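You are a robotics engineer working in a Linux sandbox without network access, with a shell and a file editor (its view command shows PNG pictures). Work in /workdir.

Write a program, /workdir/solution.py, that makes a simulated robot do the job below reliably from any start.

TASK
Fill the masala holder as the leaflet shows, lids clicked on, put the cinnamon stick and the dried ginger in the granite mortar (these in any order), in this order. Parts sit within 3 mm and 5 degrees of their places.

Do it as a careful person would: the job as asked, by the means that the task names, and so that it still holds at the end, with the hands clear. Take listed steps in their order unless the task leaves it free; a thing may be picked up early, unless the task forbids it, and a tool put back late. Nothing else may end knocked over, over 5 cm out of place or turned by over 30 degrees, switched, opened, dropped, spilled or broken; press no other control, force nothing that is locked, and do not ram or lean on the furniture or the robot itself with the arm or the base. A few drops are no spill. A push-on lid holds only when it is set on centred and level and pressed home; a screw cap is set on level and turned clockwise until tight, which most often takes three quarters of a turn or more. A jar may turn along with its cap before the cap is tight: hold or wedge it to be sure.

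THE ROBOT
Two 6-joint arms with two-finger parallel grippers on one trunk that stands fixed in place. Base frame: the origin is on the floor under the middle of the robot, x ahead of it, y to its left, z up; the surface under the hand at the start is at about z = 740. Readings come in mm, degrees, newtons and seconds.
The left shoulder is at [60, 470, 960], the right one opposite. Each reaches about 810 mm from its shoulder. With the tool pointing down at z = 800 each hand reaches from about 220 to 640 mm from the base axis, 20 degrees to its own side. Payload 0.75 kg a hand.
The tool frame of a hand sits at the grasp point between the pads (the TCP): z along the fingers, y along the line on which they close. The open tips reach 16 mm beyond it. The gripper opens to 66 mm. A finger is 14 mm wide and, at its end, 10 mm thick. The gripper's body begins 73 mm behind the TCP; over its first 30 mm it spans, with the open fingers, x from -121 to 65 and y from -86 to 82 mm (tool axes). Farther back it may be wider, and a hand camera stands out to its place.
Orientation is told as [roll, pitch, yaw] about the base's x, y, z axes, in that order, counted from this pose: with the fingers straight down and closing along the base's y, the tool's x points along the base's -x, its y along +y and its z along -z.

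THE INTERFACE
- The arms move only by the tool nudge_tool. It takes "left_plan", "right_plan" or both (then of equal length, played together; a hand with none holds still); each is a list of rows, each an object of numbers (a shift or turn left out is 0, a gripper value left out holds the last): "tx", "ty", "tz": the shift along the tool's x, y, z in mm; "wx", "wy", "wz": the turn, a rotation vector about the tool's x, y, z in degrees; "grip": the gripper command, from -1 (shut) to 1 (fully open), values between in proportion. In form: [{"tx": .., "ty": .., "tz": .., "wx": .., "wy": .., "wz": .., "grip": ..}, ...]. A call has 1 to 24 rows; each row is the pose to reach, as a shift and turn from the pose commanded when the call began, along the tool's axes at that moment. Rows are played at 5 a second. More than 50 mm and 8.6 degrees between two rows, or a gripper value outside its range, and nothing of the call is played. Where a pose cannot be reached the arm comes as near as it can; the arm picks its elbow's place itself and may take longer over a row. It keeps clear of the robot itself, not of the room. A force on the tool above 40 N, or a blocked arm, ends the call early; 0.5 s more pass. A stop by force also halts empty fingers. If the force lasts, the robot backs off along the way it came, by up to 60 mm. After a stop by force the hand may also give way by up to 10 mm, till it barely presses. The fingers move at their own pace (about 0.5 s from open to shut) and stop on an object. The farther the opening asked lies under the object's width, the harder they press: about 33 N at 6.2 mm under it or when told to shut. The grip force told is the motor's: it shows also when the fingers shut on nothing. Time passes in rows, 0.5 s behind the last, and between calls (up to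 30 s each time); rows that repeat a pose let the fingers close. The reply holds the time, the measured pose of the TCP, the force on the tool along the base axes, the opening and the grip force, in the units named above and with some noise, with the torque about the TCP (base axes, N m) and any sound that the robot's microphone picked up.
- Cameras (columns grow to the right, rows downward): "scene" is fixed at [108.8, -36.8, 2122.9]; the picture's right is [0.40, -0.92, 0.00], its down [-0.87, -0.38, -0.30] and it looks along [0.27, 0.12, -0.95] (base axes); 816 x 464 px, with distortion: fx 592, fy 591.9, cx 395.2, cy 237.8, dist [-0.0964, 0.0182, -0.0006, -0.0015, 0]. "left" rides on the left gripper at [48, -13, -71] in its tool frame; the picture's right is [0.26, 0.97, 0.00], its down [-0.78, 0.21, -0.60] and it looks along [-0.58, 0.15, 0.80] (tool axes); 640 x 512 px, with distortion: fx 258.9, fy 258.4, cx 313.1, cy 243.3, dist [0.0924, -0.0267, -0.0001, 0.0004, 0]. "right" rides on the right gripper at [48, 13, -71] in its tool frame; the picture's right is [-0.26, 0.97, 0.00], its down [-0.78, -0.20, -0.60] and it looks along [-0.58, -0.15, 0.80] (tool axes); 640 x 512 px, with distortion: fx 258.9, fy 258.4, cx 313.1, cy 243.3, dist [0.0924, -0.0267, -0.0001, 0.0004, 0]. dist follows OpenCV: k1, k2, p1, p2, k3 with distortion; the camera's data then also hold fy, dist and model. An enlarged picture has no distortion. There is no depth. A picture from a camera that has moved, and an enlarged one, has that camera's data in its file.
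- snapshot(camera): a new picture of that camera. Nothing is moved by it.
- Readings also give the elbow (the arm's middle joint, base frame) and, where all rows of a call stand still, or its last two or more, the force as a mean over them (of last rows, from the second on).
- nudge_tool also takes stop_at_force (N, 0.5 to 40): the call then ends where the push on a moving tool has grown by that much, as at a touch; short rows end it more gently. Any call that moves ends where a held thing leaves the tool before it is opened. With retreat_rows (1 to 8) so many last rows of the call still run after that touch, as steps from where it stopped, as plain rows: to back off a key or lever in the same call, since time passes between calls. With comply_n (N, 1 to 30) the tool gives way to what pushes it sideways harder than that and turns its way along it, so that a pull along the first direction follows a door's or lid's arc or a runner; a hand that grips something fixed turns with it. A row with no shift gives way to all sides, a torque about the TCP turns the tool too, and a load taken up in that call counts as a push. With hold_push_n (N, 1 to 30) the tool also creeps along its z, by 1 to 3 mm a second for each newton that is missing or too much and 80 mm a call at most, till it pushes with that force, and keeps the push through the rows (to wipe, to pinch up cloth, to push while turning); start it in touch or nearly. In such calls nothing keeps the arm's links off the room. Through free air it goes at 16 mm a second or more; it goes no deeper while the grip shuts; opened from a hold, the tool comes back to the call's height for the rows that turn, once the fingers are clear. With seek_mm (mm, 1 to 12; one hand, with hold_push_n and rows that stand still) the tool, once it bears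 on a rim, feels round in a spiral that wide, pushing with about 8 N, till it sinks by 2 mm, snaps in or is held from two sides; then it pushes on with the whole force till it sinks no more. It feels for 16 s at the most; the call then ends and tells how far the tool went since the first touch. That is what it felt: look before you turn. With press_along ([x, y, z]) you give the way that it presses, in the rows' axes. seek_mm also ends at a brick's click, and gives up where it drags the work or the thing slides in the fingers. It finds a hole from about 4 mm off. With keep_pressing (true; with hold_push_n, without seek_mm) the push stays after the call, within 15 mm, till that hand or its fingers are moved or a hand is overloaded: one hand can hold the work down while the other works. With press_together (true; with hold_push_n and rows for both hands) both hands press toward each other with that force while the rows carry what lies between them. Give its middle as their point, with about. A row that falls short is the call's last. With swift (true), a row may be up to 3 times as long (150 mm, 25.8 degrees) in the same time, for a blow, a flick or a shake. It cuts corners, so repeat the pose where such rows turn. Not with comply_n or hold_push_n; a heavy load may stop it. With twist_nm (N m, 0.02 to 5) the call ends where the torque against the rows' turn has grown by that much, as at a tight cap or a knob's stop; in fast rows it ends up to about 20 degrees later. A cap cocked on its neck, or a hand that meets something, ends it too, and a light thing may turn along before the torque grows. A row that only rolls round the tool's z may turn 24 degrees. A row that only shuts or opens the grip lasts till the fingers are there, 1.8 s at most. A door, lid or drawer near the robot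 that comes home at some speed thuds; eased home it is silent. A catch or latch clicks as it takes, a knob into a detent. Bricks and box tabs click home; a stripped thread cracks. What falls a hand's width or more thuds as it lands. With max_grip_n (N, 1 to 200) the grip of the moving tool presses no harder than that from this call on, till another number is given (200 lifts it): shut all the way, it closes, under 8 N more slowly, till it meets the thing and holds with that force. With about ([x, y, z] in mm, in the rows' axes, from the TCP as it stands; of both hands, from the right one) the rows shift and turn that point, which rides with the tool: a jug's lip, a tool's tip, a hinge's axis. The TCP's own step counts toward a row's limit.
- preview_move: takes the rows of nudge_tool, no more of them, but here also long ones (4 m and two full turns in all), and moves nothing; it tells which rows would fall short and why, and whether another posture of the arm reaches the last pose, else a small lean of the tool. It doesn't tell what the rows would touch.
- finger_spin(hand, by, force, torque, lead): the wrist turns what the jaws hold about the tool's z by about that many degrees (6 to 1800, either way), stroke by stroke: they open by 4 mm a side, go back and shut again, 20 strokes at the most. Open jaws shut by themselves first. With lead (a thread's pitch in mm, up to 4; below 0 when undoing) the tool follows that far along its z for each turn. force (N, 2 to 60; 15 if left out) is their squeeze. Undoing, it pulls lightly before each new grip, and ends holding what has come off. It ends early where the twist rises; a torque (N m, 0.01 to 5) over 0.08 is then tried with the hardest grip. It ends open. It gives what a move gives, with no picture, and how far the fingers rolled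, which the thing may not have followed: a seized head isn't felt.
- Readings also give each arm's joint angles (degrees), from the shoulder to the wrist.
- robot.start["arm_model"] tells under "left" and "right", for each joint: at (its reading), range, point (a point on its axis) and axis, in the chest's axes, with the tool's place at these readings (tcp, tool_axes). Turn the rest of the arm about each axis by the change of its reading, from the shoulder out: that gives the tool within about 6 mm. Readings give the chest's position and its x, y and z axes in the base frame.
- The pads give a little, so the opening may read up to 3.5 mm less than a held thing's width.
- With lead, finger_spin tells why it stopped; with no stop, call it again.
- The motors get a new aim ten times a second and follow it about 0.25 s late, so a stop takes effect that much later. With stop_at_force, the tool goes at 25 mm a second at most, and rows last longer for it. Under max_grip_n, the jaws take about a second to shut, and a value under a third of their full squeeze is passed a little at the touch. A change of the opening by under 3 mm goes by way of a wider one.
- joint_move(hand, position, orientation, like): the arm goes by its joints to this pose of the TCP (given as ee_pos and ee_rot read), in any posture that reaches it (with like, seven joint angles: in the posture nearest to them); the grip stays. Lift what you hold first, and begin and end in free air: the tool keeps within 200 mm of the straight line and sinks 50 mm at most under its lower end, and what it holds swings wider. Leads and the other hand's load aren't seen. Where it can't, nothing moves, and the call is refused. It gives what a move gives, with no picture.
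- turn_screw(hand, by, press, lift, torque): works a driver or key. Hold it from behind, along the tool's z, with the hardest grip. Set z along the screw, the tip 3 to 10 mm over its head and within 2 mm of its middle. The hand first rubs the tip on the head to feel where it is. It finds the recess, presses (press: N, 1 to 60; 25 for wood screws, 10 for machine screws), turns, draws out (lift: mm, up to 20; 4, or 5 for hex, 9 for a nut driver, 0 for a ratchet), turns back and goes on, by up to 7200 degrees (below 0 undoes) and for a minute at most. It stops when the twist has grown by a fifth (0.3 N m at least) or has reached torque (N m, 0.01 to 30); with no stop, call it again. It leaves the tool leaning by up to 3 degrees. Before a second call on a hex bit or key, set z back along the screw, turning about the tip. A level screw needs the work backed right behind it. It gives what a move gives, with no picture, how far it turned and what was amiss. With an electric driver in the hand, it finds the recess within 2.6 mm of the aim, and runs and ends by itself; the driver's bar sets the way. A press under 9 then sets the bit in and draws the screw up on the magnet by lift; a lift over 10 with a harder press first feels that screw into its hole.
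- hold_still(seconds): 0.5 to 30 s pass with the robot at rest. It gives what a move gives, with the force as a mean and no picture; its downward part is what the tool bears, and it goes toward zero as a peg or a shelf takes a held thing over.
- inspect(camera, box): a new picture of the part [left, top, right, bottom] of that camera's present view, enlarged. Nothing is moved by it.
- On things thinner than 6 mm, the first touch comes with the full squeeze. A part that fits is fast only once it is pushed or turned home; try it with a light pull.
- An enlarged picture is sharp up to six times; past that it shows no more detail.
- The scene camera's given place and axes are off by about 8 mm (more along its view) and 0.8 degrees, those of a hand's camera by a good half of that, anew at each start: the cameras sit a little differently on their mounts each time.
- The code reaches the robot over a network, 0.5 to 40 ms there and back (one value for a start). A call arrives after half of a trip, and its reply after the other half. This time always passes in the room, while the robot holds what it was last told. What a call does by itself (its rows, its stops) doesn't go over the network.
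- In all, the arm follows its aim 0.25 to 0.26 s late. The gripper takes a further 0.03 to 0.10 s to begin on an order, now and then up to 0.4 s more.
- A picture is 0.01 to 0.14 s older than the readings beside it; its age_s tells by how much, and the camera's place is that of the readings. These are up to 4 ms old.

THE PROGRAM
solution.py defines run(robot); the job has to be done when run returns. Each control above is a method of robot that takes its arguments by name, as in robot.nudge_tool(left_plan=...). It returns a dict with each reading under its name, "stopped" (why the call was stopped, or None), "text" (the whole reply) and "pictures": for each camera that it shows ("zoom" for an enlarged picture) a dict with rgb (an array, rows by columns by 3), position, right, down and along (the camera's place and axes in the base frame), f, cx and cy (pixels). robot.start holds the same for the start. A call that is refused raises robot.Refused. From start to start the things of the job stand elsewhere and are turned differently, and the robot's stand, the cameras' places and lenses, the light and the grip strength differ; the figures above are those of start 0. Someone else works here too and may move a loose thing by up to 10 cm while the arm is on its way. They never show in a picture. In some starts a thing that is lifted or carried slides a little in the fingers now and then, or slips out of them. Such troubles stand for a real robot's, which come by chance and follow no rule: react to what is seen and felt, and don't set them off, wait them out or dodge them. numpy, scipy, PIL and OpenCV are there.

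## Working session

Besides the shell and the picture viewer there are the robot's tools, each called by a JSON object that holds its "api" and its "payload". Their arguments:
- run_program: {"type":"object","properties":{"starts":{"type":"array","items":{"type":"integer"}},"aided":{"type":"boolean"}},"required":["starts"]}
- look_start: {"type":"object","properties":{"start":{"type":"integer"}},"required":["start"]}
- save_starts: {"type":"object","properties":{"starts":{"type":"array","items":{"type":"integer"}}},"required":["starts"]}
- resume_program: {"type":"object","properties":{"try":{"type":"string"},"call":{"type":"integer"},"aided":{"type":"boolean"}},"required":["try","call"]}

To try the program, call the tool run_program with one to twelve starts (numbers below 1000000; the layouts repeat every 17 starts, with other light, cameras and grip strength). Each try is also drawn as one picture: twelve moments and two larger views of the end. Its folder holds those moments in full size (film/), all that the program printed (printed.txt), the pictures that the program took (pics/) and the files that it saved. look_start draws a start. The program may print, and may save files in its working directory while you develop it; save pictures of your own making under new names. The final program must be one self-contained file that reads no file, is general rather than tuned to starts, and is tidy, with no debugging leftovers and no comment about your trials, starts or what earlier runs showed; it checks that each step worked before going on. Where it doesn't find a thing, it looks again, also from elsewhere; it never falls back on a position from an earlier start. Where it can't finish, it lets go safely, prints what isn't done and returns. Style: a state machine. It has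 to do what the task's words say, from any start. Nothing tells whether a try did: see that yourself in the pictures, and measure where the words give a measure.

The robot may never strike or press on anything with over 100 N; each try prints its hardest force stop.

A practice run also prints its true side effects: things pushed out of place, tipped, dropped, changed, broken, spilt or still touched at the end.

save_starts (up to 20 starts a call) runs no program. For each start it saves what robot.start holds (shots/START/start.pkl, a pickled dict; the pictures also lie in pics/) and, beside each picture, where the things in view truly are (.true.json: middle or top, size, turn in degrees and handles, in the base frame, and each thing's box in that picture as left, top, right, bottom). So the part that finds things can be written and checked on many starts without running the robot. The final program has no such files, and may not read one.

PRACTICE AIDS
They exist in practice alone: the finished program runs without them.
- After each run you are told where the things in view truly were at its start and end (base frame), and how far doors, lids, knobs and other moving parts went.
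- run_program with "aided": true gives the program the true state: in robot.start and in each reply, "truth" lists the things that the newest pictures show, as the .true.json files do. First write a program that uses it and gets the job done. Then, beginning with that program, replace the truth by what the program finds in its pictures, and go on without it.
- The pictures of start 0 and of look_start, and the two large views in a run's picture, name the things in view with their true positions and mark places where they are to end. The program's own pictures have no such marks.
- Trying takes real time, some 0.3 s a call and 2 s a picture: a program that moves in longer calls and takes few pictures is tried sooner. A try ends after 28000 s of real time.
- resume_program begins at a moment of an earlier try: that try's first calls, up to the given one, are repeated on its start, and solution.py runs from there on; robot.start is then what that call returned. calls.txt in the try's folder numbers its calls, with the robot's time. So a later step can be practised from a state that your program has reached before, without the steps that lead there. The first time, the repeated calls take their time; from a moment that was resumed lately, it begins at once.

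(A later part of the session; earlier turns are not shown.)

```bash
cd /workdir && cat src/40_arm.py src/45_sight.py
```

```text
# ---------------------------------------------------------------- the arms

SIDES = {"left": 1, "right": -1}
UPPER_ARM, FOREARM, HAND = np.array([59.5, 0, 300]), 300.0, 199.75
LOWEST_JOINTS = np.array([-170, -95, 17, -150, 12, -165]) * DEG
HIGHEST_JOINTS = np.array([170, 69.7, 170, 150, 122, 165]) * DEG
STIFFNESS = np.array([3.4, 3.4, 3.4, 1.3, 1.3, 1.3]) / DEG
SHOULDER_TORQUE = 13.0


def shoulder(hand):
    return np.array([60.0, 470.0 * SIDES[hand], 960.0])


def chain(hand, joints):
    """The tool's pose, the six joint axes and a point on each of them."""
    base = rot_z(joints[0])
    elbow = shoulder(hand) + base @ rot_y(joints[1]) @ UPPER_ARM
    forearm = base @ rot_y(joints[1] + joints[2])
    wrist = elbow + FOREARM * forearm[:, 2]
    rolled = forearm @ rot_z(joints[3])
    rotation = rolled @ rot_y(joints[4]) @ rot_z(joints[5])
    axes = np.array([UP, base[:, 1], base[:, 1], forearm[:, 2], rolled[:, 1], rotation[:, 2]])
    points = np.array([shoulder(hand), shoulder(hand), elbow, wrist, wrist, wrist])
    return pose(wrist + HAND * rotation[:, 2], rotation), axes, points


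def forward(hand, joints):
    return chain(hand, joints)[0]


def backward(hand, tool):
    """The joint angles for a tool pose, or for each of a stack; the arm comes out stretched where that is too far."""
    x, y, z = (tool[..., :3, 3] - HAND * tool[..., :3, 2] - shoulder(hand)).T
    upper, offset = np.linalg.norm(UPPER_ARM), np.arctan2(UPPER_ARM[0], UPPER_ARM[2])
    bend = np.arccos(np.clip((x * x + y * y + z * z - upper ** 2 - FOREARM ** 2) / (2 * upper * FOREARM), -1, 1))
    lean = np.arctan2(np.hypot(x, y), z) - np.arctan2(FOREARM * np.sin(bend), upper + FOREARM * np.cos(bend))
    heading = np.arctan2(y, x)
    ahead, aside, upward = np.moveaxis(tool[..., :3, :3], (-2, -1), (0, 1))
    ahead, aside = np.cos(heading) * ahead + np.sin(heading) * aside, np.cos(heading) * aside - np.sin(heading) * ahead
    cos, sin = np.cos(lean + bend), np.sin(lean + bend)
    across, along = cos * ahead - sin * upward, sin * ahead + cos * upward
    return np.array([heading, lean - offset, bend + offset, np.arctan2(aside[2], across[2]),
                     np.arccos(np.clip(along[2], -1, 1)), np.arctan2(along[1], -along[0])]).T


def joint_room(joints):
    return np.minimum(joints - LOWEST_JOINTS, HIGHEST_JOINTS - joints).min(-1)


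def torques(hand, joints, force, own_weight=True):
    """What the arm's weight and a force (N) on the tool do to each joint, in N m."""
    tool, axes, points = chain(hand, joints)
    loads = [(tool[:3, 3], np.asarray(force, float), 6)]
    if own_weight:
        loads += [(points[1:3].mean(0), -12.8 * UP, 2), (points[2:4].mean(0), -9.8 * UP, 3),
                  (apply(tool, (-10, 0, -120)), -8.8 * UP, 6)]
    return sum((np.cross(place - points, pull) * axes).sum(1) * (np.arange(6) < count) for place, pull, count in loads) / 1000


def overloaded(joints, mass):
    """Whether the shoulder is too weak to lift a thing of this mass (kg) here; it can still hold and lower it."""
    _, lean, bend, roll, wrist, _ = joints.T
    weight, slope = 1.25 * 9.81 * mass, lean + bend
    upper = UPPER_ARM[0] * np.cos(lean) + UPPER_ARM[2] * np.sin(lean)
    hand = np.sin(slope) * np.cos(wrist) + np.cos(slope) * np.sin(wrist) * np.cos(roll)
    torque = upper * (25 + weight) + FOREARM * np.sin(slope) * (13.7 + weight) + HAND * hand * (3.5 + weight)
    return torque / 1000 > SHOULDER_TORQUE


def aimed(azimuth, tilt, roll=0.0):
    """The tool's rotation with the fingers tilted from straight down toward an azimuth."""
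    return rot_z(azimuth) @ rot_y(np.pi - tilt) @ rot_z(roll)


class Calibration:
    """Where the hand and its camera truly are at given joint readings.

    The numbers: six joint offsets, the joints' give under load, a step of the base and one of the camera's seat.
    They are fitted to views (joint angles with the camera's true pose) and to where the camera sees the fingertips.
    """

    EXPECTED = np.r_[np.zeros(6), np.array([0, 0.05, 0.05, 0.5, 0.5, 0]) * DEG, np.zeros(12)]
    SPREAD = np.r_[np.full(6, 2 * DEG), np.array([1e-4, 0.05, 0.05, 0.3, 0.3, 1e-4]) * DEG,
                   spread((15, 15, 3), (0.25, 0.25, 1e-4)), spread(6, 0.45)]

    def __init__(self, hand, mount):
        self.hand, self.given_mount, self.fingertips = hand, mount, None
        self.forget()

    def forget(self):
        self.views = []
        self.adopt(self.EXPECTED)

    def adopt(self, numbers):
        self.numbers = numbers
        self.base = pose(shoulder(self.hand)) @ step(numbers[12:18]) @ pose(-shoulder(self.hand))
        self.from_base = inverse(self.base)
        self.mount = self.given_mount @ step(numbers[18:])

    def errors(self, joints, load):
        return self.numbers[:6] + self.numbers[6:12] * torques(self.hand, joints, -9.81 * load * UP)

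    def tool(self, joints, load=0.0):
        return self.base @ forward(self.hand, joints + self.errors(joints, load))

    def joints(self, tool, load=0.0):
        true = backward(self.hand, self.from_base @ tool)
        return true - self.errors(true - self.errors(true, load), load)

    def rough_joints(self, tool):
        return backward(self.hand, self.from_base @ tool) - self.numbers[:6]

    def misses(self, numbers):
        self.adopt(numbers)
        parts = [(numbers - self.EXPECTED) / self.SPREAD]
        parts += [as_step(inverse(self.tool(joints)) @ camera @ inverse(self.mount)) / spread(0.6, 0.17)
                  for joints, camera in self.views]
        if self.fingertips is not None:
            parts.append((apply(self.mount, self.fingertips) - FINGERTIPS) / 0.3)
        return np.concatenate(parts)

    def solve(self):
        """Fit the numbers; gives the worst miss as a multiple of the usual one."""
        numbers = self.numbers
        for _ in range(3):
            misses = self.misses(numbers)
            slopes = np.array([self.misses(numbers + 1e-3 * nudge) - misses for nudge in np.diag(self.SPREAD)]).T / 1e-3
            numbers = numbers - self.SPREAD * np.linalg.lstsq(slopes, misses, rcond=None)[0]
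        return np.abs(self.misses(numbers)[len(numbers):]).max()


class Stopped(Exception):
    """A move ended early."""


def eased(count):
    """Fractions of a way that starts and ends gently."""
    even = np.arange(1, count + 1) / count
    return 0.3 * even + 0.7 * even ** 2 * (3 - 2 * even)


class Arm:
    """One arm. It is commanded joint by joint, so that each joint's friction can be allowed for."""

    def __init__(self, robot, hand):
        self.robot, self.hand, self.side = robot, hand, SIDES[hand]
        self.load, self.sounds, self.teak, self.in_step = 0.0, [], None, False
        self.learned, self.mishaps = np.zeros((2, 6)), []
        self.take(robot.start)
        self.commanded = self.reading
        self.model = Calibration(hand, inverse(self.reading) @ Picture.of(robot.start["pictures"][hand]).camera)

    def take(self, reply):
        self.reply = reply
        swing = Rotation.from_euler("xyz", reply[self.hand + "_ee_rot"], degrees=True).as_matrix()
        self.reading = pose(reply[self.hand + "_ee_pos"], swing @ rot_y(np.pi))
        self.joints = backward(self.hand, self.reading)
        self.opening = reply[self.hand + "_gripper_width"]
        self.sounds += re.findall("snap|click|pop", str(reply.get("heard")))

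    @property
    def clicked(self):
        """Whether the last that was heard of a lid is that it went on."""
        return bool(self.sounds) and self.sounds[-1] != "pop"

    @property
    def tool(self):
        return self.model.tool(self.joints, self.load)

    @property
    def pinned(self):
        return overloaded(self.joints, self.load)

    @property
    def command(self):
        return backward(self.hand, self.commanded)

    def picture(self):
        picture = Picture.of(self.robot.snapshot(camera=self.hand)["pictures"][self.hand])
        self.reading = picture.camera @ inverse(self.model.given_mount)
        self.joints = backward(self.hand, self.reading)
        picture.camera = self.tool @ self.model.mount
        return picture

    def lag(self, joints, direction):
        """By how much the command must lead these joint angles, moving in this direction (-1..1 for each)."""
        load = -9.81 * self.load * UP
        weight, sag = torques(self.hand, joints, load)[1], torques(self.hand, joints, load, own_weight=False) / STIFFNESS
        rising = np.array([0.15, 0.1 - 0.05 * weight, -0.2, 0.1, 0, 0.1]) * DEG + self.learned[1]
        falling = np.array([-0.15, -0.9 - 0.2 * weight, -0.8, -0.1, -0.15, -0.1]) * DEG + self.learned[0]
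        return falling + (rising - falling) * (direction + 1) / 2 - sag

    def play(self, commands, opening=None, **options):
        """Play joint commands, one a row."""
        poses, last = [], self.commanded
        for joints in commands:
            goal = forward(self.hand, joints)
            gap = as_step(inverse(last) @ goal)
            count = int(max(np.linalg.norm(gap[:3]) / 49, np.linalg.norm(gap[3:]) / (8.4 * DEG))) + 1
            poses += [between(last, goal, (index + 1) / count) for index in range(count)]
            last = goal
        for first in range(0, len(poses), 24):
            part = poses[first:first + 24]
            steps = [as_step(inverse(self.commanded) @ goal) / spread(1, 1) for goal in part]
            rows = [dict(zip(("tx", "ty", "tz", "wx", "wy", "wz"), map(float, six))) for six in steps]
            if opening is not None:
                rows[0]["grip"] = float(np.clip(opening / 33 - 1, -1, 1))
            self.take(self.robot.nudge_tool(**{self.hand + "_plan": rows}, **options))
            self.commanded = part[-1]
            trace(self, part, opening)  #DEV
            if self.reply["stopped"]:
                note('    STOP', self.reply['text'][:300].replace('\n', ' | '))  #DEV
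                self.commanded, self.in_step = self.reading, False
                raise Stopped(self.reply["stopped"])

    def follow(self, path, free=True, **options):
        """Run through these joint angles, leading each joint by its lag. A move through free air teaches the lag."""
        commands, last, direction = [], self.joints, np.zeros(6)
        for joints in path:
            moving = np.abs(joints - last) > 0.08 * DEG
            if direction[1] < 0 and moving[1] and joints[1] > last[1]:
                commands += commands[-1:]
            direction = np.where(moving, np.sign(joints - last), direction)
            commands.append(joints + self.lag(joints, direction))
            last = np.where(moving, joints, last)
        self.play(commands, **options)
        keep(what='miss', hand=self.hand, free=free, load=self.load, direction=direction, miss=path[-1] - self.joints, dz=(self.tool - self.model.tool(path[-1], self.load))[:3, 3], joints=self.joints, time=self.reply['time_s'])  #DEV
        if free:
            miss = np.clip(path[-1] - self.joints, -0.5 * DEG, 0.5 * DEG) * [0.3, 0.3, 0.15, 0, 0, 0]
            self.learned += miss * [direction < 0, direction > 0]

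    def paced(self, poses, speed):
        """Joint angles, one set a row, for a gentle run through these tool poses at about speed (mm a row)."""
        joints = np.array([self.model.joints(where, self.load) for where in poses])
        joints[:, 2] = np.maximum(joints[:, 2], 17 * DEG)
        shifts = np.linalg.norm(np.diff([where[:3, 3] for where in poses], axis=0), axis=1)
        swings = np.abs(np.diff(joints, axis=0)).max(1) / (0.18 * DEG)
        rows = np.r_[0, np.cumsum(np.maximum(shifts, swings) / speed + 1e-6)]
        times = rows[-1] * eased(int(rows[-1] * 1.3) + 2)
        return list(np.array([np.interp(times, rows, angles) for angles in joints.T]).T)

    def run_along(self, legs, speed, **options):
        self.follow([joints for poses in legs for joints in self.paced(poses, speed)], **options)

    def glide(self, goal, speed=14, **options):
        """Move the tool along a straight line."""
        self.run_along([[between(self.tool, goal, part) for part in np.linspace(0, 1, 8)]], speed, **options)

    def trim(self, point, target, tolerance=0.5, tries=5):
        """Bring a point of the tool over a target with the wrist alone, the other joints being too coarse for that."""
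        for index in range(tries + 1):
            miss = (target - apply(self.tool, point))[:2]
            if np.linalg.norm(miss) < tolerance or index == tries:
                return np.linalg.norm(miss)
            tool, axes, points = chain(self.hand, self.joints)
            slopes = np.cross(axes, apply(tool, point) - points)[3:5, :2].T
            change = np.linalg.solve(slopes.T @ slopes + 30 ** 2 * np.eye(2), slopes.T @ miss)
            self.play([self.command + np.r_[0, 0, 0, np.clip(change, -1.5 * DEG, 1.5 * DEG), 0]])

    def sink(self, depth):
        """Go down by a few mm from where the tool is, keeping whatever the wrist has been trimmed by."""
        lower = self.model.joints(shifted(self.tool, -UP * depth), self.load)
        change, command = lower - self.joints, self.command
        command[1] = (self.joints + self.lag(self.joints, 1 if change[1] > -0.1 * DEG else -1))[1]
        self.play([command + part * change for part in eased(2 + int(depth / 4))])

    def push(self, newtons):
        """Press down harder by this much."""
        self.play([self.command + torques(self.hand, self.joints, -newtons * UP, own_weight=False) / STIFFNESS])

    def relax(self):
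        """Stop pressing on whatever the tool touches."""
        self.play([self.joints + self.lag(self.joints, 0)] * 2)

    def grip(self, opening):
        self.play([self.command] * 2, opening)

    def sweep(self, goal, **options):
        """Go straight to these joint angles."""
        count = int(np.abs(goal - self.joints).max() / (5 * DEG)) + 3
        self.follow([self.joints + part * (goal - self.joints) for part in eased(count)], **options)

    def jump(self, goal):
        """Go to a pose that is given in full, so that the commanded pose is a known one again."""
        angles = Rotation.from_matrix(goal[:3, :3] @ rot_y(np.pi)).as_euler("xyz", degrees=True)
        self.take(self.robot.joint_move(hand=self.hand, position=goal[:3, 3].tolist(), orientation=angles.tolist(),
                                        like=list(self.reply[self.hand + "_joint angles"])))
        self.commanded, self.in_step = goal, True

    def resync(self):
        if not self.in_step:
            self.jump(shifted(self.reading, 15 * UP))

    def resting(self, heading):
        """Joint angles with the hand high and near the shoulder, turned inward by a heading."""
        return np.array([-heading * self.side, -10 * DEG, 95 * DEG, 0, 90 * DEG, 0])


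# ---------------------------------------------------------------- what a hand's camera sees


class Sight:
    """One picture from a hand's camera, in which the holder and the things can be located."""

    def __init__(self, arm, things, held=None):
        self.picture = arm.picture()
        self.tool, self.opening = arm.tool, arm.opening
        self.things = [thing for thing in things if apart(thing.pose, self.tool) < 260]
        self.held = held
        keep(what='sight', picture=(self.picture.focal, self.picture.centre, self.picture.camera, self.picture.distortion), tool=self.tool, opening=self.opening, hand=arm.hand, joints=arm.joints, things=[(t.name, t.pose.copy()) for t in self.things], held=held and (held.name, held.pose.copy()), number=snap_count())  #DEV

    def solids(self, without=None):
        solids = [(thing.kind.shape, thing.pose) for thing in self.things if thing is not without]
        if self.held is not None and self.held is not without:
            solids.append((self.held.kind.shape, self.tool @ self.held.pose))
        return solids + [(Fingers(self.opening), self.tool)]

    def fingertips(self):
        """The point between the fingertips in the camera's frame, or None."""
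        ranges = [np.arange(-14, 15, 2)] * 3 + [[0]] * 3
        fit = search_outline(self.picture, Fingers(self.opening).outline().moved, self.tool, self.tool, spread(6, 0.45),
                             ranges, 4, 4)
        note('    fingers', as_step(inverse(self.tool) @ fit.pose) / spread(1, 1), 'support %.2f %d' % (fit.support, fit.count))  #DEV
        return apply(inverse(self.picture.camera) @ fit.pose, FINGERTIPS) if fit.support > 0.75 else None

    def holder(self, guess, sigma, reach=0, swing=0):
        """Fit the holder; with a reach (mm) and a swing (degrees) it is first searched for that widely."""
        eye = self.picture.camera[:3, 3]
        edge = HOLDER_EDGE.moved(guess)
        near = HOLDER_OUTLINE.moved(guess) + edge[((eye - edge.points) * edge.across).sum(1) > 10]
        near = near[np.linalg.norm(near.points - eye, axis=1) < 6 * (eye[2] - HOLDER_TOP)]
        visible = unhidden(near, eye, self.solids()).moved(inverse(guess))
        frame = pose(guess[:3, 3])
        if not reach:
            return fit_outline(self.picture, visible.moved, guess, frame, sigma)
        shifts = np.arange(-reach, reach + 1, 3 + reach // 30)
        ranges = [shifts, shifts, np.linspace(-0.4, 0.4, 1 + 2 * (reach // 15)) * reach * (reach >= 15), [0], [0],
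                  np.arange(-swing, swing + 0.1, 2) * DEG]
        return search_outline(self.picture, visible.moved, guess, frame, sigma, ranges, 4, 4)

    def thing(self, thing, guess, sigma, reach=0):
        """Fit a thing that lies about; with a reach (mm) it is first searched for that widely."""
        picture = self.picture.halved() if thing.kind.close_up else self.picture
        outline_at = outliner(thing.kind.near, picture, self.solids(thing))
        frame = pose(apply(guess, UP * thing.kind.pivot))
        if not reach:
            return fit_outline(picture, outline_at, guess, frame, sigma)
        shifts = np.arange(-reach, reach + 0.1, 1.5)
        turns = [np.arange(-1, 2) * min(each, 7 * DEG) if each > 2 * DEG else [0] for each in sigma[3:]]
        return search_outline(picture, outline_at, guess, frame, sigma, [shifts, shifts, [0], *turns], 3)

    def in_hand(self, point):
        """Fit the held thing, which can slide between the pads and turn about the held point; in the tool's frame."""
        picture = self.picture.halved()
        outline_at = outliner(self.held.kind.near, picture, self.solids(self.held)[-1:])
        frame, guess = self.tool @ pose(apply(self.held.pose, point)), self.tool @ self.held.pose
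        best = fit_outline(picture, outline_at, guess, frame, spread((1.5, 0.8, 1.5), (1.2, 2.5, 1)), reaches=(4, 3, 2, 2))
        for reach, swing in ((7.5, 12), (24, 68)):
            shifts, sigma = np.arange(-reach, reach + 0.1, 1.5), spread((reach / 2, 1, reach / 2), (1.5, 0.6 * swing, 1))
            ranges = [shifts, [0], shifts, [0], np.arange(-swing, swing + 1, 4) * DEG, [0]]
            fit = search_outline(picture, outline_at, guess, frame, sigma, ranges)
            if fit.count > 40 and fit.support > 0.6 and fit.strength * fit.visible > 1.25 * best.strength * best.visible:
                note('      wider', reach, '%.2f %d from %.2f %d' % (fit.support, fit.count, best.support, best.count))  #DEV
                best = fit
        best.pose = inverse(self.tool) @ best.pose
        return best


def overviews(arm, terrain):
    """Tool poses from which the hand's camera looks down on the arm's side of the work area."""
    for x, y in ((330, 400), (520, 400), (520, 130), (330, 130)):
        position = np.array([x, y * arm.side, 930.0])
        tool = pose(position, aimed(bearing_of(arm, position), -15 * DEG))
        if strain(arm, tool) < np.inf and terrain.hand_clearance(tool, finger_points(WIDE_OPEN)) > 30:
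            yield tool


def viewpoints(arm, terrain):
    """Tool poses from which the hand's camera sees the holder; each differs most from those before it."""
    holder, poses = terrain.world.holder[:3, 3], []
    toward = unit((holder - shoulder(arm.hand)) * [1, 1, 0])
    bearing = np.arctan2(toward[1], toward[0])
    for azimuth, tilt, roll, distance in itertools.product((-40, 0, 40), (-5, 10, 25), (-75, -35, 0, 35, 75), (175, 230, 290)):
        camera = pose(rotation=aimed(bearing + azimuth * DEG, tilt * DEG, roll * DEG)) @ arm.model.mount
        camera[:3, 3] = holder - 35 * toward - distance * camera[:3, 2]
        tool = camera @ inverse(arm.model.mount)
        if camera[2, 2] < -0.55 and strain(arm, tool) < 2.5 and terrain.hand_clearance(tool, finger_points(WIDE_OPEN)) > 45:
            poses.append(tool)
    poses.sort(key=lambda tool: strain(arm, tool))
    joints = np.array([arm.model.rough_joints(tool) for tool in poses])
    gaps = np.full(len(poses), np.inf)
    for _ in poses:
        index = gaps.argmax()
        yield poses[index]
        gaps = np.minimum(gaps, np.linalg.norm((joints - joints[index]) * [2, 1.5, 1, 1, 1, 0.7], axis=1))
```

```bash
cd /workdir && cat src/30_survey.py
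```

```text
# ---------------------------------------------------------------- the survey from above

AREA = ((205.0, 835.0), (-595.0, 665.0))
GRAIN = 0.7


def zoom_boxes(scene):
    """Boxes of the scene picture whose enlargements cover the work area."""
    (x0, x1), (y0, y1) = AREA
    grid = np.stack(np.meshgrid(np.arange(x0, x1 + 1, 10), np.arange(y0, y1 + 1, 10), BOARD_TOP), -1)
    pixels = scene.project(grid.reshape(-1, 3))
    pixels = pixels[scene.inside(pixels, 0)]
    width = 16 * round(scene.focal[0] * 0.42 / 16)
    size = np.array([width, width * 9 // 16])
    limit = np.array(scene.rgb.shape[1::-1]) - size

    def corners(values, length):
        count = int(np.ceil(np.ptp(values) / (length - 8)))
        return np.linspace(values.min(), values.max() - length, count)

    boxes = []
    for top in corners(pixels[:, 1], size[1]):
        band = pixels[(pixels[:, 1] >= top) & (pixels[:, 1] <= top + size[1])]
        for left in corners(band[:, 0], size[0]):
            corner = np.clip([left, top], 0, limit).astype(int)
            boxes.append([int(value) for value in (*corner, *(corner + size))])
    return boxes


def stitch(tiles):
    """Join pictures that were taken from one point into one that looks straight down from there."""
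    (x0, x1), (y0, y1) = AREA
    size = (round((y1 - y0) / GRAIN), round((x1 - x0) / GRAIN))
    eye = tiles[0].camera[:3, 3]
    camera = pose(eye, [[0, -1, 0], [-1, 0, 0], [0, 0, -1]])
    focal, centre = (eye[2] - BOARD_TOP) / GRAIN, ((y1 - eye[1]) / GRAIN, (x1 - eye[0]) / GRAIN)
    rgb = np.zeros((size[1], size[0], 3), np.uint8)
    lens = np.array([[focal, 0, centre[0]], [0, focal, centre[1]], [0, 0, 1]])
    for tile in tiles:
        tile_lens = np.array([[tile.focal[0], 0, tile.centre[0]], [0, tile.focal[1], tile.centre[1]], [0, 0, 1]])
        warp = lens @ camera[:3, :3].T @ tile.camera[:3, :3] @ np.linalg.inv(tile_lens)
        straight = cv2.undistort(tile.rgb, tile_lens, tile.distortion) if tile.distortion.any() else tile.rgb
        cv2.warpPerspective(straight, warp, size, rgb, cv2.INTER_LINEAR, cv2.BORDER_TRANSPARENT)
    return Picture(rgb, (focal, focal), centre, camera)


def scan(top, outline, height, yaws, shrink):
    """Slide a level outline over the top view; gives the best score and its yaw at each cell."""
    maps = top.edge_maps(shrink)
    origin = top.ground(np.array(top.rgb.shape[1::-1]) / 2, height)
    scale = top.focal[0] / (top.camera[2, 3] - height) / shrink
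    pad = int(np.linalg.norm(outline.points, axis=1).max() * 1.15 * scale) + 2
    padded = np.pad(maps, ((0, 0), (pad, pad), (pad, pad))).astype(np.uint16)
    rows, columns = maps.shape[1:]
    best, best_yaw = np.zeros((rows, columns), np.uint16), np.zeros((rows, columns), np.float32)
    for yaw in yaws:
        pixels, normals = draw(top, outline.moved(inverse(top.camera) @ flat(*origin, yaw)))
        cells = np.clip(np.round((pixels - top.project(origin)) / shrink), -pad, pad).astype(int) + pad
        total = np.zeros_like(best)
        for (column, row), index in zip(cells, direction_bins(normals)):
            total += padded[index, row:row + rows, column:column + columns]
        best_yaw[total > best] = yaw
        np.maximum(best, total, out=best)
    return best / np.float32(255 * len(outline.points)), best_yaw


def likely_poses(top, outline, height, yaws, shrink, count, gap, weights=1):
    """The poses at which a level outline scores best, at least gap apart."""
    scores, best_yaw = scan(top, outline, height, yaws, shrink)
    scores *= weights
    for _ in range(count):
        row, column = np.unravel_index(scores.argmax(), scores.shape)
        pixel = (np.array([column, row]) + 0.5) * shrink - 0.5
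        yield flat(*top.ground(pixel, height), best_yaw[row, column])
        cv2.circle(scores, (int(column), int(row)), int(gap / GRAIN / shrink), 0, -1)


BOARD_OUTLINE = rectangle(np.zeros(3), *BOARD_SIZE, (0.4, -0.9, -0.2), 12)
NAMES = {"mortar": ["mortar"], "tin": SPICES, "fallen": SPICES, "lid": ["lid"] * 4, "pestle": ["pestle"],
         "scoop": ["scoop"], "cinnamon": ["cinnamon"], "ginger": ["ginger"]}
CELL = 2.0


def levelled(where, height):
    return flat(where[0, 3], where[1, 3], height, yaw_of(where))


def within(where, size, points, inset=0.0):
    return (np.abs(apply(inverse(where), points)[..., :2]) < np.array(size) / 2 - inset).all(-1)


def teak_tone(picture, holder):
    """The colour of the holder's bare wood; other colours are judged against it."""
    pixels = picture.project(apply(holder, patch((0, 12, 0), 320, 4)))
    return np.median(tone(picture.sample(pixels[picture.inside(pixels)])), 0)


def unlikeness(look, kind_name, name):
    usual, vary = look_of(kind_name, name)
    return np.linalg.norm((look - usual) / vary, axis=-1)


class World:
    """What the scene camera knows: the board, the holder, the loose things and what else is in the way."""

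    def __init__(self):
        self.correction = self.holder = self.first_holder = self.board = self.clutter = self.top = self.teak = None
        self.things, self.placed, self.posts, self.not_there = [], [], [], []

    def named(self, name):
        return [thing for thing in self.things if thing.name == name]

    def take_in(self, top):
        """Take in a new top view of the scene camera; tells whether the holder is in it."""
        self.top = top
        if self.correction is not None:
            top.camera = self.correction @ top.camera
        if not self.find_holder():
            return False
        self.teak = teak_tone(top, self.holder)
        if self.board is None:
            self.first_holder = self.holder
            self.find_board()
        return True

    def update(self, done, checked):
        """Find the loose things, and give those of the seats that are indeed filled.

        A seat that has been checked before counts as filled unless its thing is clearly seen elsewhere.
        """
        lidded = [seat.pose[0, 3] for seat in done if seat.name == "lid"]
        shown = [seat for seat in done if seat.kind_name == "tin" and seat.pose[0, 3] in lidded or self.shows(seat)]
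        filled = [seat for seat in done if seat in shown or seat in checked]
        note('    not shown', [(seat.title, seat in checked) for seat in done if seat not in shown]) if len(shown) < len(done) else 0  #DEV
        self.placed = [seat.thing(self.holder) for seat in filled]
        former, self.things = self.things, []
        for kind_name in NAMES:
            self.find_things(kind_name, filled, former)
        for seat in [seat for seat in filled if seat not in shown]:
            others = [other for other in filled if other is not seat]
            if any(self.find_things(kind_name, others, [], 0.6) for kind_name in NAMES if seat.name in NAMES[kind_name]):
                filled = others
        if self.clutter is None:
            self.find_clutter()
            self.posts = [pestle.pose @ flat(x, y, 0) for pestle in self.named("pestle") for x in (-25, 25) for y in (-19, 19)]
        return filled

    def add_from(self, top, teak, done):
        """Look for the missing things in a top view of a hand's camera."""
        self.top, self.teak = top, teak
        for kind_name in NAMES:
            for thing in self.find_things(kind_name, done, [], 0.4):
                thing.seen_by_hand = True

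    def shows(self, seat):
        """Whether a seat's thing is seen in it; a spice in the mortar is told by its colour."""
        where = self.holder @ seat.pose
        if seat.depth:
            thing, sure = self.examine(seat.kind_name, where, seated=True)
            note('      shows', seat.title, thing.name, '%.2f' % sure, (inverse(where) @ thing.pose)[:2, 3]) if sure < 0.3 or apart(thing.pose, where) > 3 else 0  #DEV
            return sure > 0 and thing.name == seat.name and apart(thing.pose, where) < 7
        inside = patch((0, 0, 0), 64, 64)
        colours = self.tones(apply(where, inside[np.linalg.norm(inside, axis=1) < 32])) - self.teak
        look, vary = look_of(seat.name, seat.name)[:, 1:3]
        note('      shows', seat.title, (np.abs(colours[:, 1:] - look) < 0.1 + vary).all(1).sum())  #DEV
        return (np.abs(colours[:, 1:] - look) < 0.1 + vary).all(1).sum() > 130

    def tones(self, points):
        return tone(self.top.sample(self.top.project(points)))

    def find_holder(self):
        top, first = self.top, self.correction is None
        sigma = spread((10, 10, 25), (0.8, 0.8, 3)) if first else spread((10, 10, 0.01), (0.001, 0.001, 3))
        for swing in (180,) if first else (10, 180):
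            yaws = np.arange(-swing, swing + 1, 2) * DEG + (0 if first else yaw_of(self.holder))
            guesses = [self.holder] * (not first) + list(likely_poses(top, HOLDER_OUTLINE[::4], HOLDER_TOP, yaws, 4, 3, 6))
            fit = max((fit_outline(top, HOLDER_OUTLINE.moved, guess, guess, sigma, reaches=(8, 6, 4, 3, 2, 2))
                       for guess in guesses), key=lambda each: each.strength)
            if fit.support > 0.45:
                break
        else:
            return False
        if first:
            eye, normal = top.camera[:3, 3], fit.pose[:3, 2]
            upright = pose(eye) @ pose(rotation=turn(np.cross(normal, UP))) @ pose(-eye)
            self.correction = shifted(upright, UP * (HOLDER_TOP - (upright @ fit.pose)[2, 3]))
            top.camera, fit.pose = self.correction @ top.camera, self.correction @ fit.pose
        self.holder = levelled(fit.pose, HOLDER_TOP)
        return True

    def find_board(self):
        guesses = likely_poses(self.top, BOARD_OUTLINE, BOARD_TOP, np.arange(-115, -65, 0.6) * DEG, 4, 6, 5)
        fits = [fit_outline(self.top, BOARD_OUTLINE.moved, guess, guess, spread((10, 10, 0.01), (0.001, 0.001, 1)),
                            reaches=(14, 8, 4, 3)) for guess in guesses]
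        self.board = max(fits, key=lambda fit: fit.strength).pose

    def surface(self, points):
        """The height of what lies under these points: table, board or holder."""
        heights = np.where(within(self.board, BOARD_SIZE, points), BOARD_TOP, TABLE_TOP)
        return np.where(within(self.holder, HOLDER_SIZE, points), HOLDER_TOP, heights)

    def rest(self, kind, where):
        """Move a thing along the camera's line of sight until it rests on what is under it."""
        sight = self.top.camera[:3, 3] - where[:3, 3]
        on_tin = shifted(where, sight * (HOLDER_TOP + 34 - where[2, 3]) / sight[2])
        if kind is KINDS["lid"] and any(thing.kind_name == "tin" and apart(thing.pose, on_tin) < 18 for thing in self.placed):
            return on_tin
        for _ in range(2):
            if lean_of(where) < 4 * DEG:
                rise = self.surface(where[:3, 3]) - where[2, 3]
            else:
                underside = apply(where, kind.footprint(2))
                rise = (self.surface(underside) - underside[:, 2]).max()
            where = shifted(where, sight * rise / sight[2])
        return where

    def leanings(self, where):
        """The ways in which a round thing may lean where it stands, as turns about the world's axes."""
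        local = apply(inverse(self.board), where[:3, 3])
        turns = [np.zeros(3)]
        if within(self.holder, HOLDER_SIZE, where[:3, 3], -30):
            turns += [rot_z(angle)[:, 0] * 14 * DEG for angle in np.arange(6) * np.pi / 3]
        for axis in (0, 1):
            if -8 < abs(local[axis]) - BOARD_SIZE[axis] / 2 < 38:
                turns.append(np.cross(UP, self.board[:3, axis]) * np.sign(local[axis]) * 11 * DEG)
        return turns

    def examine(self, kind_name, guess, seated=False):
        """Fit a thing of this kind near the guess; gives it with a measure of how sure that is (0 if not at all)."""
        kind = KINDS[kind_name]
        outline_at = outliner(kind.shape, self.top)
        guess = guess if seated else self.rest(kind, guess)
        frame = pose(apply(guess, UP * kind.pivot))
        if kind.round:
            turns = [np.zeros(3)] if seated else self.leanings(guess)
            sigma = spread((3, 3, 0.01), (5, 5, 0.001) if len(turns) > 1 else 0.001)
        else:
            turns, sigma = [np.zeros(3), np.pi * UP], spread((3, 3, 0.01), (0.001, 0.001, 6))
        fit = max((fit_outline(self.top, outline_at, frame @ pose(rotation=turn(swing)) @ inverse(frame) @ guess, frame,
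                               sigma, reaches=(5, 3, 2, 2)) for swing in turns), key=lambda each: each.strength)
        where = fit.pose if seated else self.rest(kind, fit.pose)
        face = self.tones(apply(where, kind.face))
        look = np.r_[np.median(face, 0) - self.teak, face[:, 0].std()]
        unlike, name = min((unlikeness(look, kind_name, name), name) for name in NAMES[kind_name])
        plausible = fit.support > kind.least_support * (0.7 if seated else 1) and unlike < 4.3
        sure = plausible * (fit.support + fit.weakest) / 2 / (1 + (unlike / 4) ** 2)
        keep(what='examine', name=name, kind=kind_name, seated=seated, support=fit.support, weakest=fit.weakest, unlike=unlike, look=look, pose=where) if seated or SPY else 0  #DEV
        sure *= 0.6 ** sum(thing.name == name and apart(thing.pose, where) < 8 for thing in self.not_there if not seated)
        return Thing(name, where, kind_name == "fallen"), sure

    def taken(self, thing, others):
        """Whether a thing's middle lies, in the picture, on a well's or on another thing; a lid may lie on a tin."""
        pixel = self.top.project(thing.pivot()[:3, 3])
        on_holder = apply(inverse(self.holder), self.top.ground(pixel, HOLDER_TOP))[:2]
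        if thing.kind.round and np.linalg.norm(on_holder - list(WELLS.values()), axis=1).min() < 4:
            return True
        for other in others:
            if thing.name == "lid" and other.kind_name == "tin" and other in self.placed:
                continue
            local = apply(inverse(other.pose), self.top.ground(pixel, other.pivot()[2, 3]))[:2] / other.kind.size[:2]
            if (np.hypot(*local) if other.kind.round else np.abs(local).max()) < 0.5:
                return True
        return False

    def likeness(self, kind_name, names):
        """For each cell of half the top view's size, how much it looks like the face of one of these (0..1)."""
        tones = tone(self.top.smooth)
        mean = cv2.blur(tones, (11, 11))
        uneven = np.sqrt(np.maximum(cv2.blur(tones[..., 0] ** 2, (11, 11)) - mean[..., 0] ** 2, 0))
        look = np.dstack([mean - self.teak, uneven])[1::2, 1::2]
        return 1 / (1 + np.min([unlikeness(look, kind_name, name) for name in names], 0) ** 2 / 40)

    def find_things(self, kind_name, done, former, least=0.22):
        """Add and give the missing things of a kind; they are first looked for where they were before."""
        kind = KINDS[kind_name]
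        wanted = collections.Counter(NAMES[kind_name]) - collections.Counter(each.name for each in done + self.things)
        former = [thing for thing in former if thing.kind_name == kind_name and thing.name in wanted]

        def choose(sightings):
            chosen = []
            for thing, sure in sorted(sightings, key=lambda each: -each[1]):
                if (sure >= least and sum(other.name == thing.name for other in chosen) < wanted[thing.name]
                        and not self.taken(thing, self.things + chosen + self.placed) and not self.cluttered(thing.pose)):
                    chosen.append(thing)
            return chosen

        sightings = [self.examine(kind_name, levelled(thing.pose, thing.pose[2, 3]) if not kind.round else
                                  pose(thing.pivot()[:3, 3] - UP * kind.pivot))
                     for thing in former]
        if len(choose([each for each in sightings if each[1] > kind.least_support])) < sum(wanted.values()):
            template = kind.shape.outline(UP * 1e5).moved(pose(-UP * kind.pivot))
            template = template[::1 + len(template.points) // 60]
            yaws = [0] if kind.round else np.arange(0, 360, 7.5) * DEG
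            weights = 1 if kind.round else self.likeness(kind_name, wanted)
            guesses = likely_poses(self.top, template, BOARD_TOP + kind.pivot, yaws, 2, 18, 14, weights)
            sightings += [self.examine(kind_name, shifted(guess, -UP * kind.pivot)) for guess in guesses]
        found = choose(sightings + [(thing, 0.55) for thing in former if thing.seen_by_hand])
        self.things += found
        return found

    def clutter_at(self, points):
        cells = np.round((points[:, :2] - np.array(AREA)[:, 0]) / CELL).astype(int)
        return self.clutter[tuple(np.clip(cells, 0, np.array(self.clutter.shape) - 1).T)]

    def cluttered(self, where):
        return self.clutter is not None and self.clutter_at(where[None, :3, 3])[0] > 0

    def grid(self):
        (x0, x1), (y0, y1) = AREA
        return np.stack(np.broadcast_arrays(np.arange(x0, x1, CELL)[:, None], np.arange(y0, y1, CELL), TABLE_TOP), -1)

    def find_clutter(self):
        """Whatever stands behind the board, such as the leaflet, is taken to rise steeply from its foot."""
        grid = self.grid()
        tones = self.tones(grid) - self.teak
        behind = apply(inverse(self.board), grid)[..., 1] > BOARD_SIZE[1] / 2 + 20
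        odd = behind & ~within(self.holder, HOLDER_SIZE, grid, -12) & ((tones[..., 1] < -0.35) | (np.abs(tones[..., 2]) > 0.45))
        for thing in self.things:
            odd &= np.linalg.norm(grid - self.top.ground(self.top.project(thing.pivot()[:3, 3]), TABLE_TOP), axis=-1) > 30
        odd = ndimage.binary_opening(np.pad(odd, 20, "edge"), iterations=2)
        odd = ndimage.binary_fill_holes(ndimage.binary_closing(np.pad(odd, 20, "edge"), iterations=12))[20:-20, 20:-20]
        depth = ndimage.distance_transform_edt(odd)[20:-20, 20:-20] * CELL
        self.clutter = np.where(depth > 0, TABLE_TOP + np.minimum(15 + 3 * depth, 270), 0)
```

```bash
cd /workdir && cat src/00_geometry.py src/20_things.py
```

```text
"""Fill the masala holder as its leaflet shows, then put the cinnamon and the ginger in the mortar.

Lengths are in mm, angles in radians unless a name says otherwise, and poses are 4x4 matrices.
The scene camera finds the things, the hand cameras guide each grasp and each setting down, and
a state machine (class Job) takes the next step from what it sees.
"""
import collections
import contextlib
import copy
import functools
import itertools
import re
from dataclasses import dataclass, replace

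import cv2
import numpy as np
from scipy import ndimage
from scipy.spatial.transform import Rotation

cv2.setNumThreads(1)

# ---------------------------------------------------------------- geometry

DEG = np.pi / 180
UP = np.array([0.0, 0.0, 1.0])


def pose(position=(0, 0, 0), rotation=None):
    matrix = np.eye(4)
    matrix[:3, 3] = position
    if rotation is not None:
        matrix[:3, :3] = rotation
    return matrix


def turn(vector):
    return cv2.Rodrigues(np.asarray(vector, float))[0]


def rot_z(angle):
    c, s = np.cos(angle), np.sin(angle)
    return np.array([[c, -s, 0], [s, c, 0], [0, 0, 1]])


def rot_y(angle):
    c, s = np.cos(angle), np.sin(angle)
    return np.array([[c, 0, s], [0, 1, 0], [-s, 0, c]])


def flat(x, y, z, yaw=0.0):
    return pose((x, y, z), rot_z(yaw))


def inverse(matrix):
    back = matrix[:3, :3].T
    return pose(-back @ matrix[:3, 3], back)


def apply(matrix, points):
    return np.asarray(points, float) @ matrix[:3, :3].T + matrix[:3, 3]


def shifted(matrix, shift):
    moved = np.array(matrix, float)
    moved[..., :3, 3] += shift
    return moved


def step(six):
    """The pose made of a shift and a rotation vector."""
    return pose(six[:3], turn(six[3:]))


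def as_step(matrix):
    return np.r_[matrix[:3, 3], Rotation.from_matrix(matrix[:3, :3]).as_rotvec()]


def between(first, second, part):
    swing = as_step(inverse(first) @ second)[3:]
    return pose(first[:3, 3] + part * (second[:3, 3] - first[:3, 3]), first[:3, :3] @ turn(part * swing))


def unit(vector):
    return vector / np.sqrt((vector * vector).sum(-1, keepdims=True) + 1e-24)


def wrap(angle):
    return (angle + np.pi) % (2 * np.pi) - np.pi


def yaw_of(matrix):
    return np.arctan2(matrix[1, 0], matrix[0, 0])


def lean_of(matrix):
    return np.arccos(np.clip(matrix[2, 2], -1, 1))


def apart(first, second):
    """The level distance between two poses."""
    return float(np.linalg.norm(first[:2, 3] - second[:2, 3]))


def spread(shift, tilt_deg):
    """Six standard deviations from those of a shift and of a turn."""
    return np.r_[np.broadcast_to(shift, 3), np.broadcast_to(tilt_deg, 3) * DEG]


# ---------------------------------------------------------------- the things

TABLE_TOP, BOARD_TOP, HOLDER_TOP = 740.0, 746.0, 766.0
BOARD_SIZE, HOLDER_SIZE = (840.0, 370.0), (340.0, 210.0)

# The holder's frame lies in the middle of its top: x runs from the cloves to the tea, y to the wells.
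SPICES = ("clove", "cardamom", "pepper", "tea")
WELLS = dict(zip(SPICES, ((-120, 66), (-40, 66), (40, 66), (120, 66))))
RING_COLOURS = dict(zip(SPICES, ((178, 76, 72), (95, 148, 88), (82, 106, 168), (232, 190, 75))))
TEAK = (165, 115, 80)
MORTAR_RECESS, PESTLE_SLOT, SCOOP_SLOT = (-85, -46), (75, -22), (75, -74)


def holder_outline():
    outline = (circle((*MORTAR_RECESS, 0), 35.5, DARKER, 4) + rectangle((*PESTLE_SLOT, 0), 101, 32.5, DARKER, 4)
               + rectangle((*SCOOP_SLOT, 0), 95, 29, DARKER, 4))
    for spice, (x, y) in WELLS.items():
        outline += circle((x, y, 0), 28.6, tone(RING_COLOURS[spice]) - tone(TEAK), 4)
        outline += rectangle((x, y - 40, 0), 62, 14, (1, -0.5, -0.4), 4)
    return outline


HOLDER_OUTLINE = holder_outline()
HOLDER_EDGE = rectangle(np.zeros(3), *HOLDER_SIZE, (-0.5, 1, 0.2), 6, 4)
LYING = pose(rotation=rot_y(np.pi / 2))


class Lathed:
    """A shape that is round about an axis, given by (height, radius) corners from end to end.

    Marks are the corners that show as an edge even away from the silhouette, with their change of colour.
    """

    def __init__(self, corners, marks=None, edge=ANY_CHANGE, axis=np.eye(4), spacing=2.5):
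        self.heights, self.radii = np.array(corners, float).T
        self.marks, self.edge, self.axis, self.spacing = marks or {}, edge, axis, spacing
        self.facing = unit(np.stack([np.diff(self.heights), -np.diff(self.radii)], 1))
        self.to_axis = inverse(axis)
        self.rings = {index: circle((0, 0, corners[index][0]), corners[index][1], self.marks.get(index, edge), spacing)
                      for index in range(1, len(corners) - 1)}

    def contains(self, points):
        local = apply(self.to_axis, points)
        return np.hypot(local[..., 0], local[..., 1]) < np.interp(local[..., 2], self.heights, self.radii) - 0.3

    def outline(self, eye):
        eye = apply(self.to_axis, eye)
        parts = []
        for index, ring in self.rings.items():
            sight = np.c_[-ring.across @ eye - self.radii[index], np.full(len(ring.points), eye[2] - self.heights[index])]
            below, above = (sight @ self.facing[index - 1:index + 1].T > 0).T
            inward = unit(self.facing[index - 1:index + 1].sum(0))
            rim = Outline(ring.points, ring.along, ring.across * inward[0] - UP * inward[1], ring.change)
            parts.append(ring[below | above] if index in self.marks else rim[below != above])
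        for index, (outward, upward) in enumerate(self.facing):
            reach = outward * np.hypot(eye[0], eye[1])
            offset = outward * self.radii[index] - upward * (eye[2] - self.heights[index])
            if abs(offset) < reach:
                for side in (1, -1):
                    out = rot_z(np.arctan2(eye[1], eye[0]) + side * np.arccos(offset / reach))[:, 0]
                    first, last = (out * self.radii[k] + UP * self.heights[k] for k in (index, index + 1))
                    parts.append(line(first, last, -out * outward - UP * upward, self.edge, self.spacing))
        return joined(parts).moved(self.axis)


def rounded_rectangle(centre, length, width, radius, change=ANY_CHANGE):
    outline = rectangle(centre, length, width, change, 2.5, radius)
    bend = circle(centre, radius, change, 2.5)
    bend.points = bend.points - np.sign(bend.across) * [length / 2 - radius, width / 2 - radius, 0]
    return outline + bend[np.abs(bend.across[:, :2]).min(1) > 0.05]


class Scoop:
    """The scoop stands on z = 0 with its bowl toward -x."""

    handle = Lathed([(-5, 0), (-5, 7.8), (42.3, 7.8), (44.5, 5), (44.5, 0)], axis=shifted(LYING, (0, 0, 10.7)))
    hollow = rounded_rectangle(np.array([-25, 0, 18]), 34.7, 20.5, 8, DARKER)
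    rim = rounded_rectangle(np.array([-25, 0, 17]), 40, 26, 9)
    foot = rounded_rectangle(np.array([-25, 0, 4.5]), 39.5, 25.5, 9)

    def contains(self, points):
        bowl = (np.abs(points - [-25, 0, 8.5]) < [17.5, 11, 8]).all(-1)
        return bowl | self.handle.contains(points)

    def outline(self, eye):
        far = self.rim[((eye - self.rim.points) * self.rim.across).sum(1) > 0]
        near = self.foot[((eye - self.foot.points) * self.foot.across).sum(1) < 0]
        handle = self.handle.outline(eye)
        return self.hollow + far + near + handle[handle.points[:, 0] > -3]


class Topped:
    """A shape whose sides take on the colour of what is around it, so that only its top is used."""

    def __init__(self, top, corners):
        self.top, self.contains = top, Lathed(corners).contains

    def outline(self, eye):
        return self.top


def patch(centre, length, width):
    return np.stack(np.meshgrid(np.arange(-length / 2, length / 2 + 0.1), np.arange(-width / 2, width / 2 + 0.1), 0),
                    -1).reshape(-1, 3) + centre


@dataclass
class Kind:
    """What all things of one kind share. Their frame lies in the middle of the underside."""
    shape: object
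    size: tuple
    pivot: float
    face: np.ndarray
    least_support: float
    mass: float = 0.03
    close_up: object = None

    @property
    def near(self):
        """The shape as a hand's camera sees it."""
        return self.close_up or self.shape

    @property
    def round(self):
        return self.size[0] == self.size[1]

    def footprint(self, inset=0.0):
        length, width = self.size[0] - 2 * inset, self.size[1] - 2 * inset
        if self.round:
            return circle((0, 0, 0), length / 2).points
        return np.array([(-1, -1, 0), (1, -1, 0), (1, 1, 0), (-1, 1, 0)]) * (length / 2, width / 2, 0)

    def corners(self):
        return np.vstack([self.footprint(), self.footprint() + UP * self.size[2]])


def lying(corners, radius, edge=ANY_CHANGE, marks=None):
    return Lathed(corners, marks, edge, shifted(LYING, UP * radius), 2)


# A tin that lies on its side is a kind of its own, with its mouth toward +x.
RIGHTED = pose(26 * UP) @ inverse(shifted(LYING, 22 * UP))
KINDS = {
    "tin": Kind(Lathed([(1, 0), (1, 22), (38.5, 22), (52, 22), (52, 20.8), (52, 0)], {2: ANY_CHANGE, 4: DARKER}),
                (44, 44, 52), 52, patch((0, 0, 48), 22, 22), 0.4, 0.06),
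    "fallen": Kind(lying([(-25, 0), (-25, 22), (12.5, 22), (26, 22), (26, 0)], 22, marks={2: ANY_CHANGE}),
                   (52, 44, 44), 22, patch((-7, 0, 42), 26, 16), 0.5, 0.06),
    "lid": Kind(Topped(circle((0, 0, 14.7), 25.1, np.add(GREYER, (0.12, 0, 0)), 2), [(0, 0), (0, 26), (13, 26), (14.5, 0)]),
                (52, 52, 15), 14.7, patch((0, 0, 15), 26, 26), 0.6),
    "mortar": Kind(Topped(circle((0, 0, 54), 44.3, GREYER) + circle((0, 0, 54), 35, DARKER),
                          [(0, 0), (0, 34), (14, 34), (25, 42), (33, 45.5), (52, 44), (53, 0)]),
                   (91, 91, 54), 54, circle((0, 0, 54), 40).points, 0.45, 0.5,
                   Lathed([(0, 0), (0.5, 34.4), (17.2, 34.4), (17.5, 37.1), (21, 42.2), (34.4, 45.5), (52.9, 45.4),
                           (53.9, 44.4), (53.901, 34.9), (53.902, 0)], {8: DARKER})),
    "pestle": Kind(lying([(-48, 0), (-47, 8), (-44, 14.5), (-15, 14.5), (32, 12), (39, 14.3), (45, 14.3), (47.3, 7),
                          (48, 0)], 14.5, GREYER), (96, 29, 29), 14.5, patch((0, 0, 27), 80, 14), 0.35, 0.15),
    "scoop": Kind(Scoop(), (90, 26, 18), 14, patch((20, 0, 17), 40, 8), 0.5),
    "cinnamon": Kind(lying([(-21, 0), (-21, 7.3), (21, 7.3), (21, 0)], 7.4), (42, 15, 15), 7.4, patch((0, 0, 14), 28, 8), 0.5),
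    "ginger": Kind(lying([(-21.5, 0), (-17, 5), (-10, 8), (9, 8.7), (15, 6.5), (20, 2.5), (20.5, 0)], 8.5),
                   (44, 18, 17), 8.5, patch((0, 0, 15), 26, 8), 0.45),
}

# Each thing's face: its three tones less those of the teak and its unevenness, with how much they vary.
LOOKS = {
    "clove": ((-0.46, -0.03, -0.40, 0.22), (0.15, 0.08, 0.10, 0.06)),
    "cardamom": ((-0.09, -0.56, 0.22, 0.24), (0.15, 0.08, 0.10, 0.06)),
    "pepper": ((-1.00, -0.39, -0.51, 0.16), (0.15, 0.08, 0.10, 0.06)),
    "tea": ((-0.69, -0.19, -0.33, 0.05), (0.15, 0.08, 0.10, 0.06)),
    "fallen clove": ((-0.3, 1.15, -0.1, 0.2), (0.3, 0.2, 0.2, 0.2)),
    "fallen cardamom": ((-0.25, -1.15, 0.7, 0.2), (0.3, 0.2, 0.2, 0.2)),
    "fallen pepper": ((-0.2, -1.15, -1.35, 0.2), (0.3, 0.2, 0.2, 0.2)),
    "fallen tea": ((0.2, -0.05, 1.6, 0.2), (0.3, 0.2, 0.25, 0.2)),
    "lid": ((0.31, -0.55, -0.50, 0.01), (0.25, 0.12, 0.12, 0.03)),
    "mortar": ((0.36, -0.58, -0.52, 0.10), (0.15, 0.08, 0.08, 0.04)),
    "pestle": ((0.15, -0.57, -0.50, 0.20), (0.15, 0.08, 0.08, 0.04)),
    "scoop": ((0.36, -0.25, 0.01, 0.06), (0.15, 0.20, 0.13, 0.05)),
    "cinnamon": ((-0.10, 0.17, 0.05, 0.05), (0.15, 0.07, 0.10, 0.04)),
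    "ginger": ((0.36, -0.36, 0.04, 0.05), (0.15, 0.15, 0.11, 0.04)),
}


def look_of(kind_name, name):
    return np.array(LOOKS["fallen " * (kind_name == "fallen") + name])


@dataclass(eq=False)
class Thing:
    name: str
    pose: np.ndarray
    fallen: bool = False
    seen_by_hand: bool = False
    measured: bool = False

    @property
    def kind_name(self):
        return "fallen" if self.fallen else "tin" if self.name in SPICES else self.name

    @property
    def title(self):
        return self.name + " tin" * (self.name in SPICES)

    @property
    def kind(self):
        return KINDS[self.kind_name]

    def pivot(self):
        return self.pose @ pose(UP * self.kind.pivot)


SIGHT_STEPS = np.array([1.5, 3, 5, 8, 12, 16, 21, 26, 32, 38, 45, 52, 60, 70, 80, 90, 102, 115, 130])


def unhidden(outline, eye, solids):
    """The part of an outline that none of the solids, each a (shape, pose), hides from the eye."""
    way = eye - outline.points
    distance = np.linalg.norm(way, axis=1)[:, None]
    lengths = np.hstack([np.minimum(SIGHT_STEPS, distance), np.maximum(distance - np.arange(30, 110, 7), 1.5)])
    rays = outline.points[:, None] + lengths[..., None] * unit(way)[:, None]
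    free = np.ones(len(way), bool)
    for shape, where in solids:
        free &= ~shape.contains(apply(inverse(where), rays)).any(1)
    return outline[free]


def outliner(shape, picture, solids=()):
    """A function that gives what this picture would show of the shape's outline at any pose."""
    eye = picture.camera[:3, 3]

    def outline_at(where):
        outline = shape.outline(apply(inverse(where), eye)).moved(where)
        return unhidden(outline, eye, [(shape, where), *solids])

    return outline_at


FINGERTIPS = np.array([0.0, 0.0, 16.0])


class Fingers:
    """The two wedge-shaped fingers in the tool's frame: their dark silhouette, and their bulk a little enlarged."""

    def __init__(self, opening):
        self.half = opening / 2

    def outline(self):
        edges = []
        for side in (1, -1):
            near, far = np.array([(8.4, (self.half + 0.2) * side, 16.2), (-1.9, self.half * side, 16.2)])
            edges += [line(near, far, (0, side, -1), DARKER, 1),
                      line(far, far + (-17, 4.5 * side, -50), (1, side, 0), DARKER, 2),
                      line(near, near + (8, 18 * side, -40), (-1, 0, -1), DARKER, 2)]
        return joined(edges)

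    def contains(self, points):
        back = 17 - points[..., 2]
        out = np.abs(points[..., 1]) - self.half
        return (back > 0) & (np.abs(points[..., 0]) < 6 + 0.33 * back) & (out > 0.3) & (out < 2 + 0.45 * back)
```

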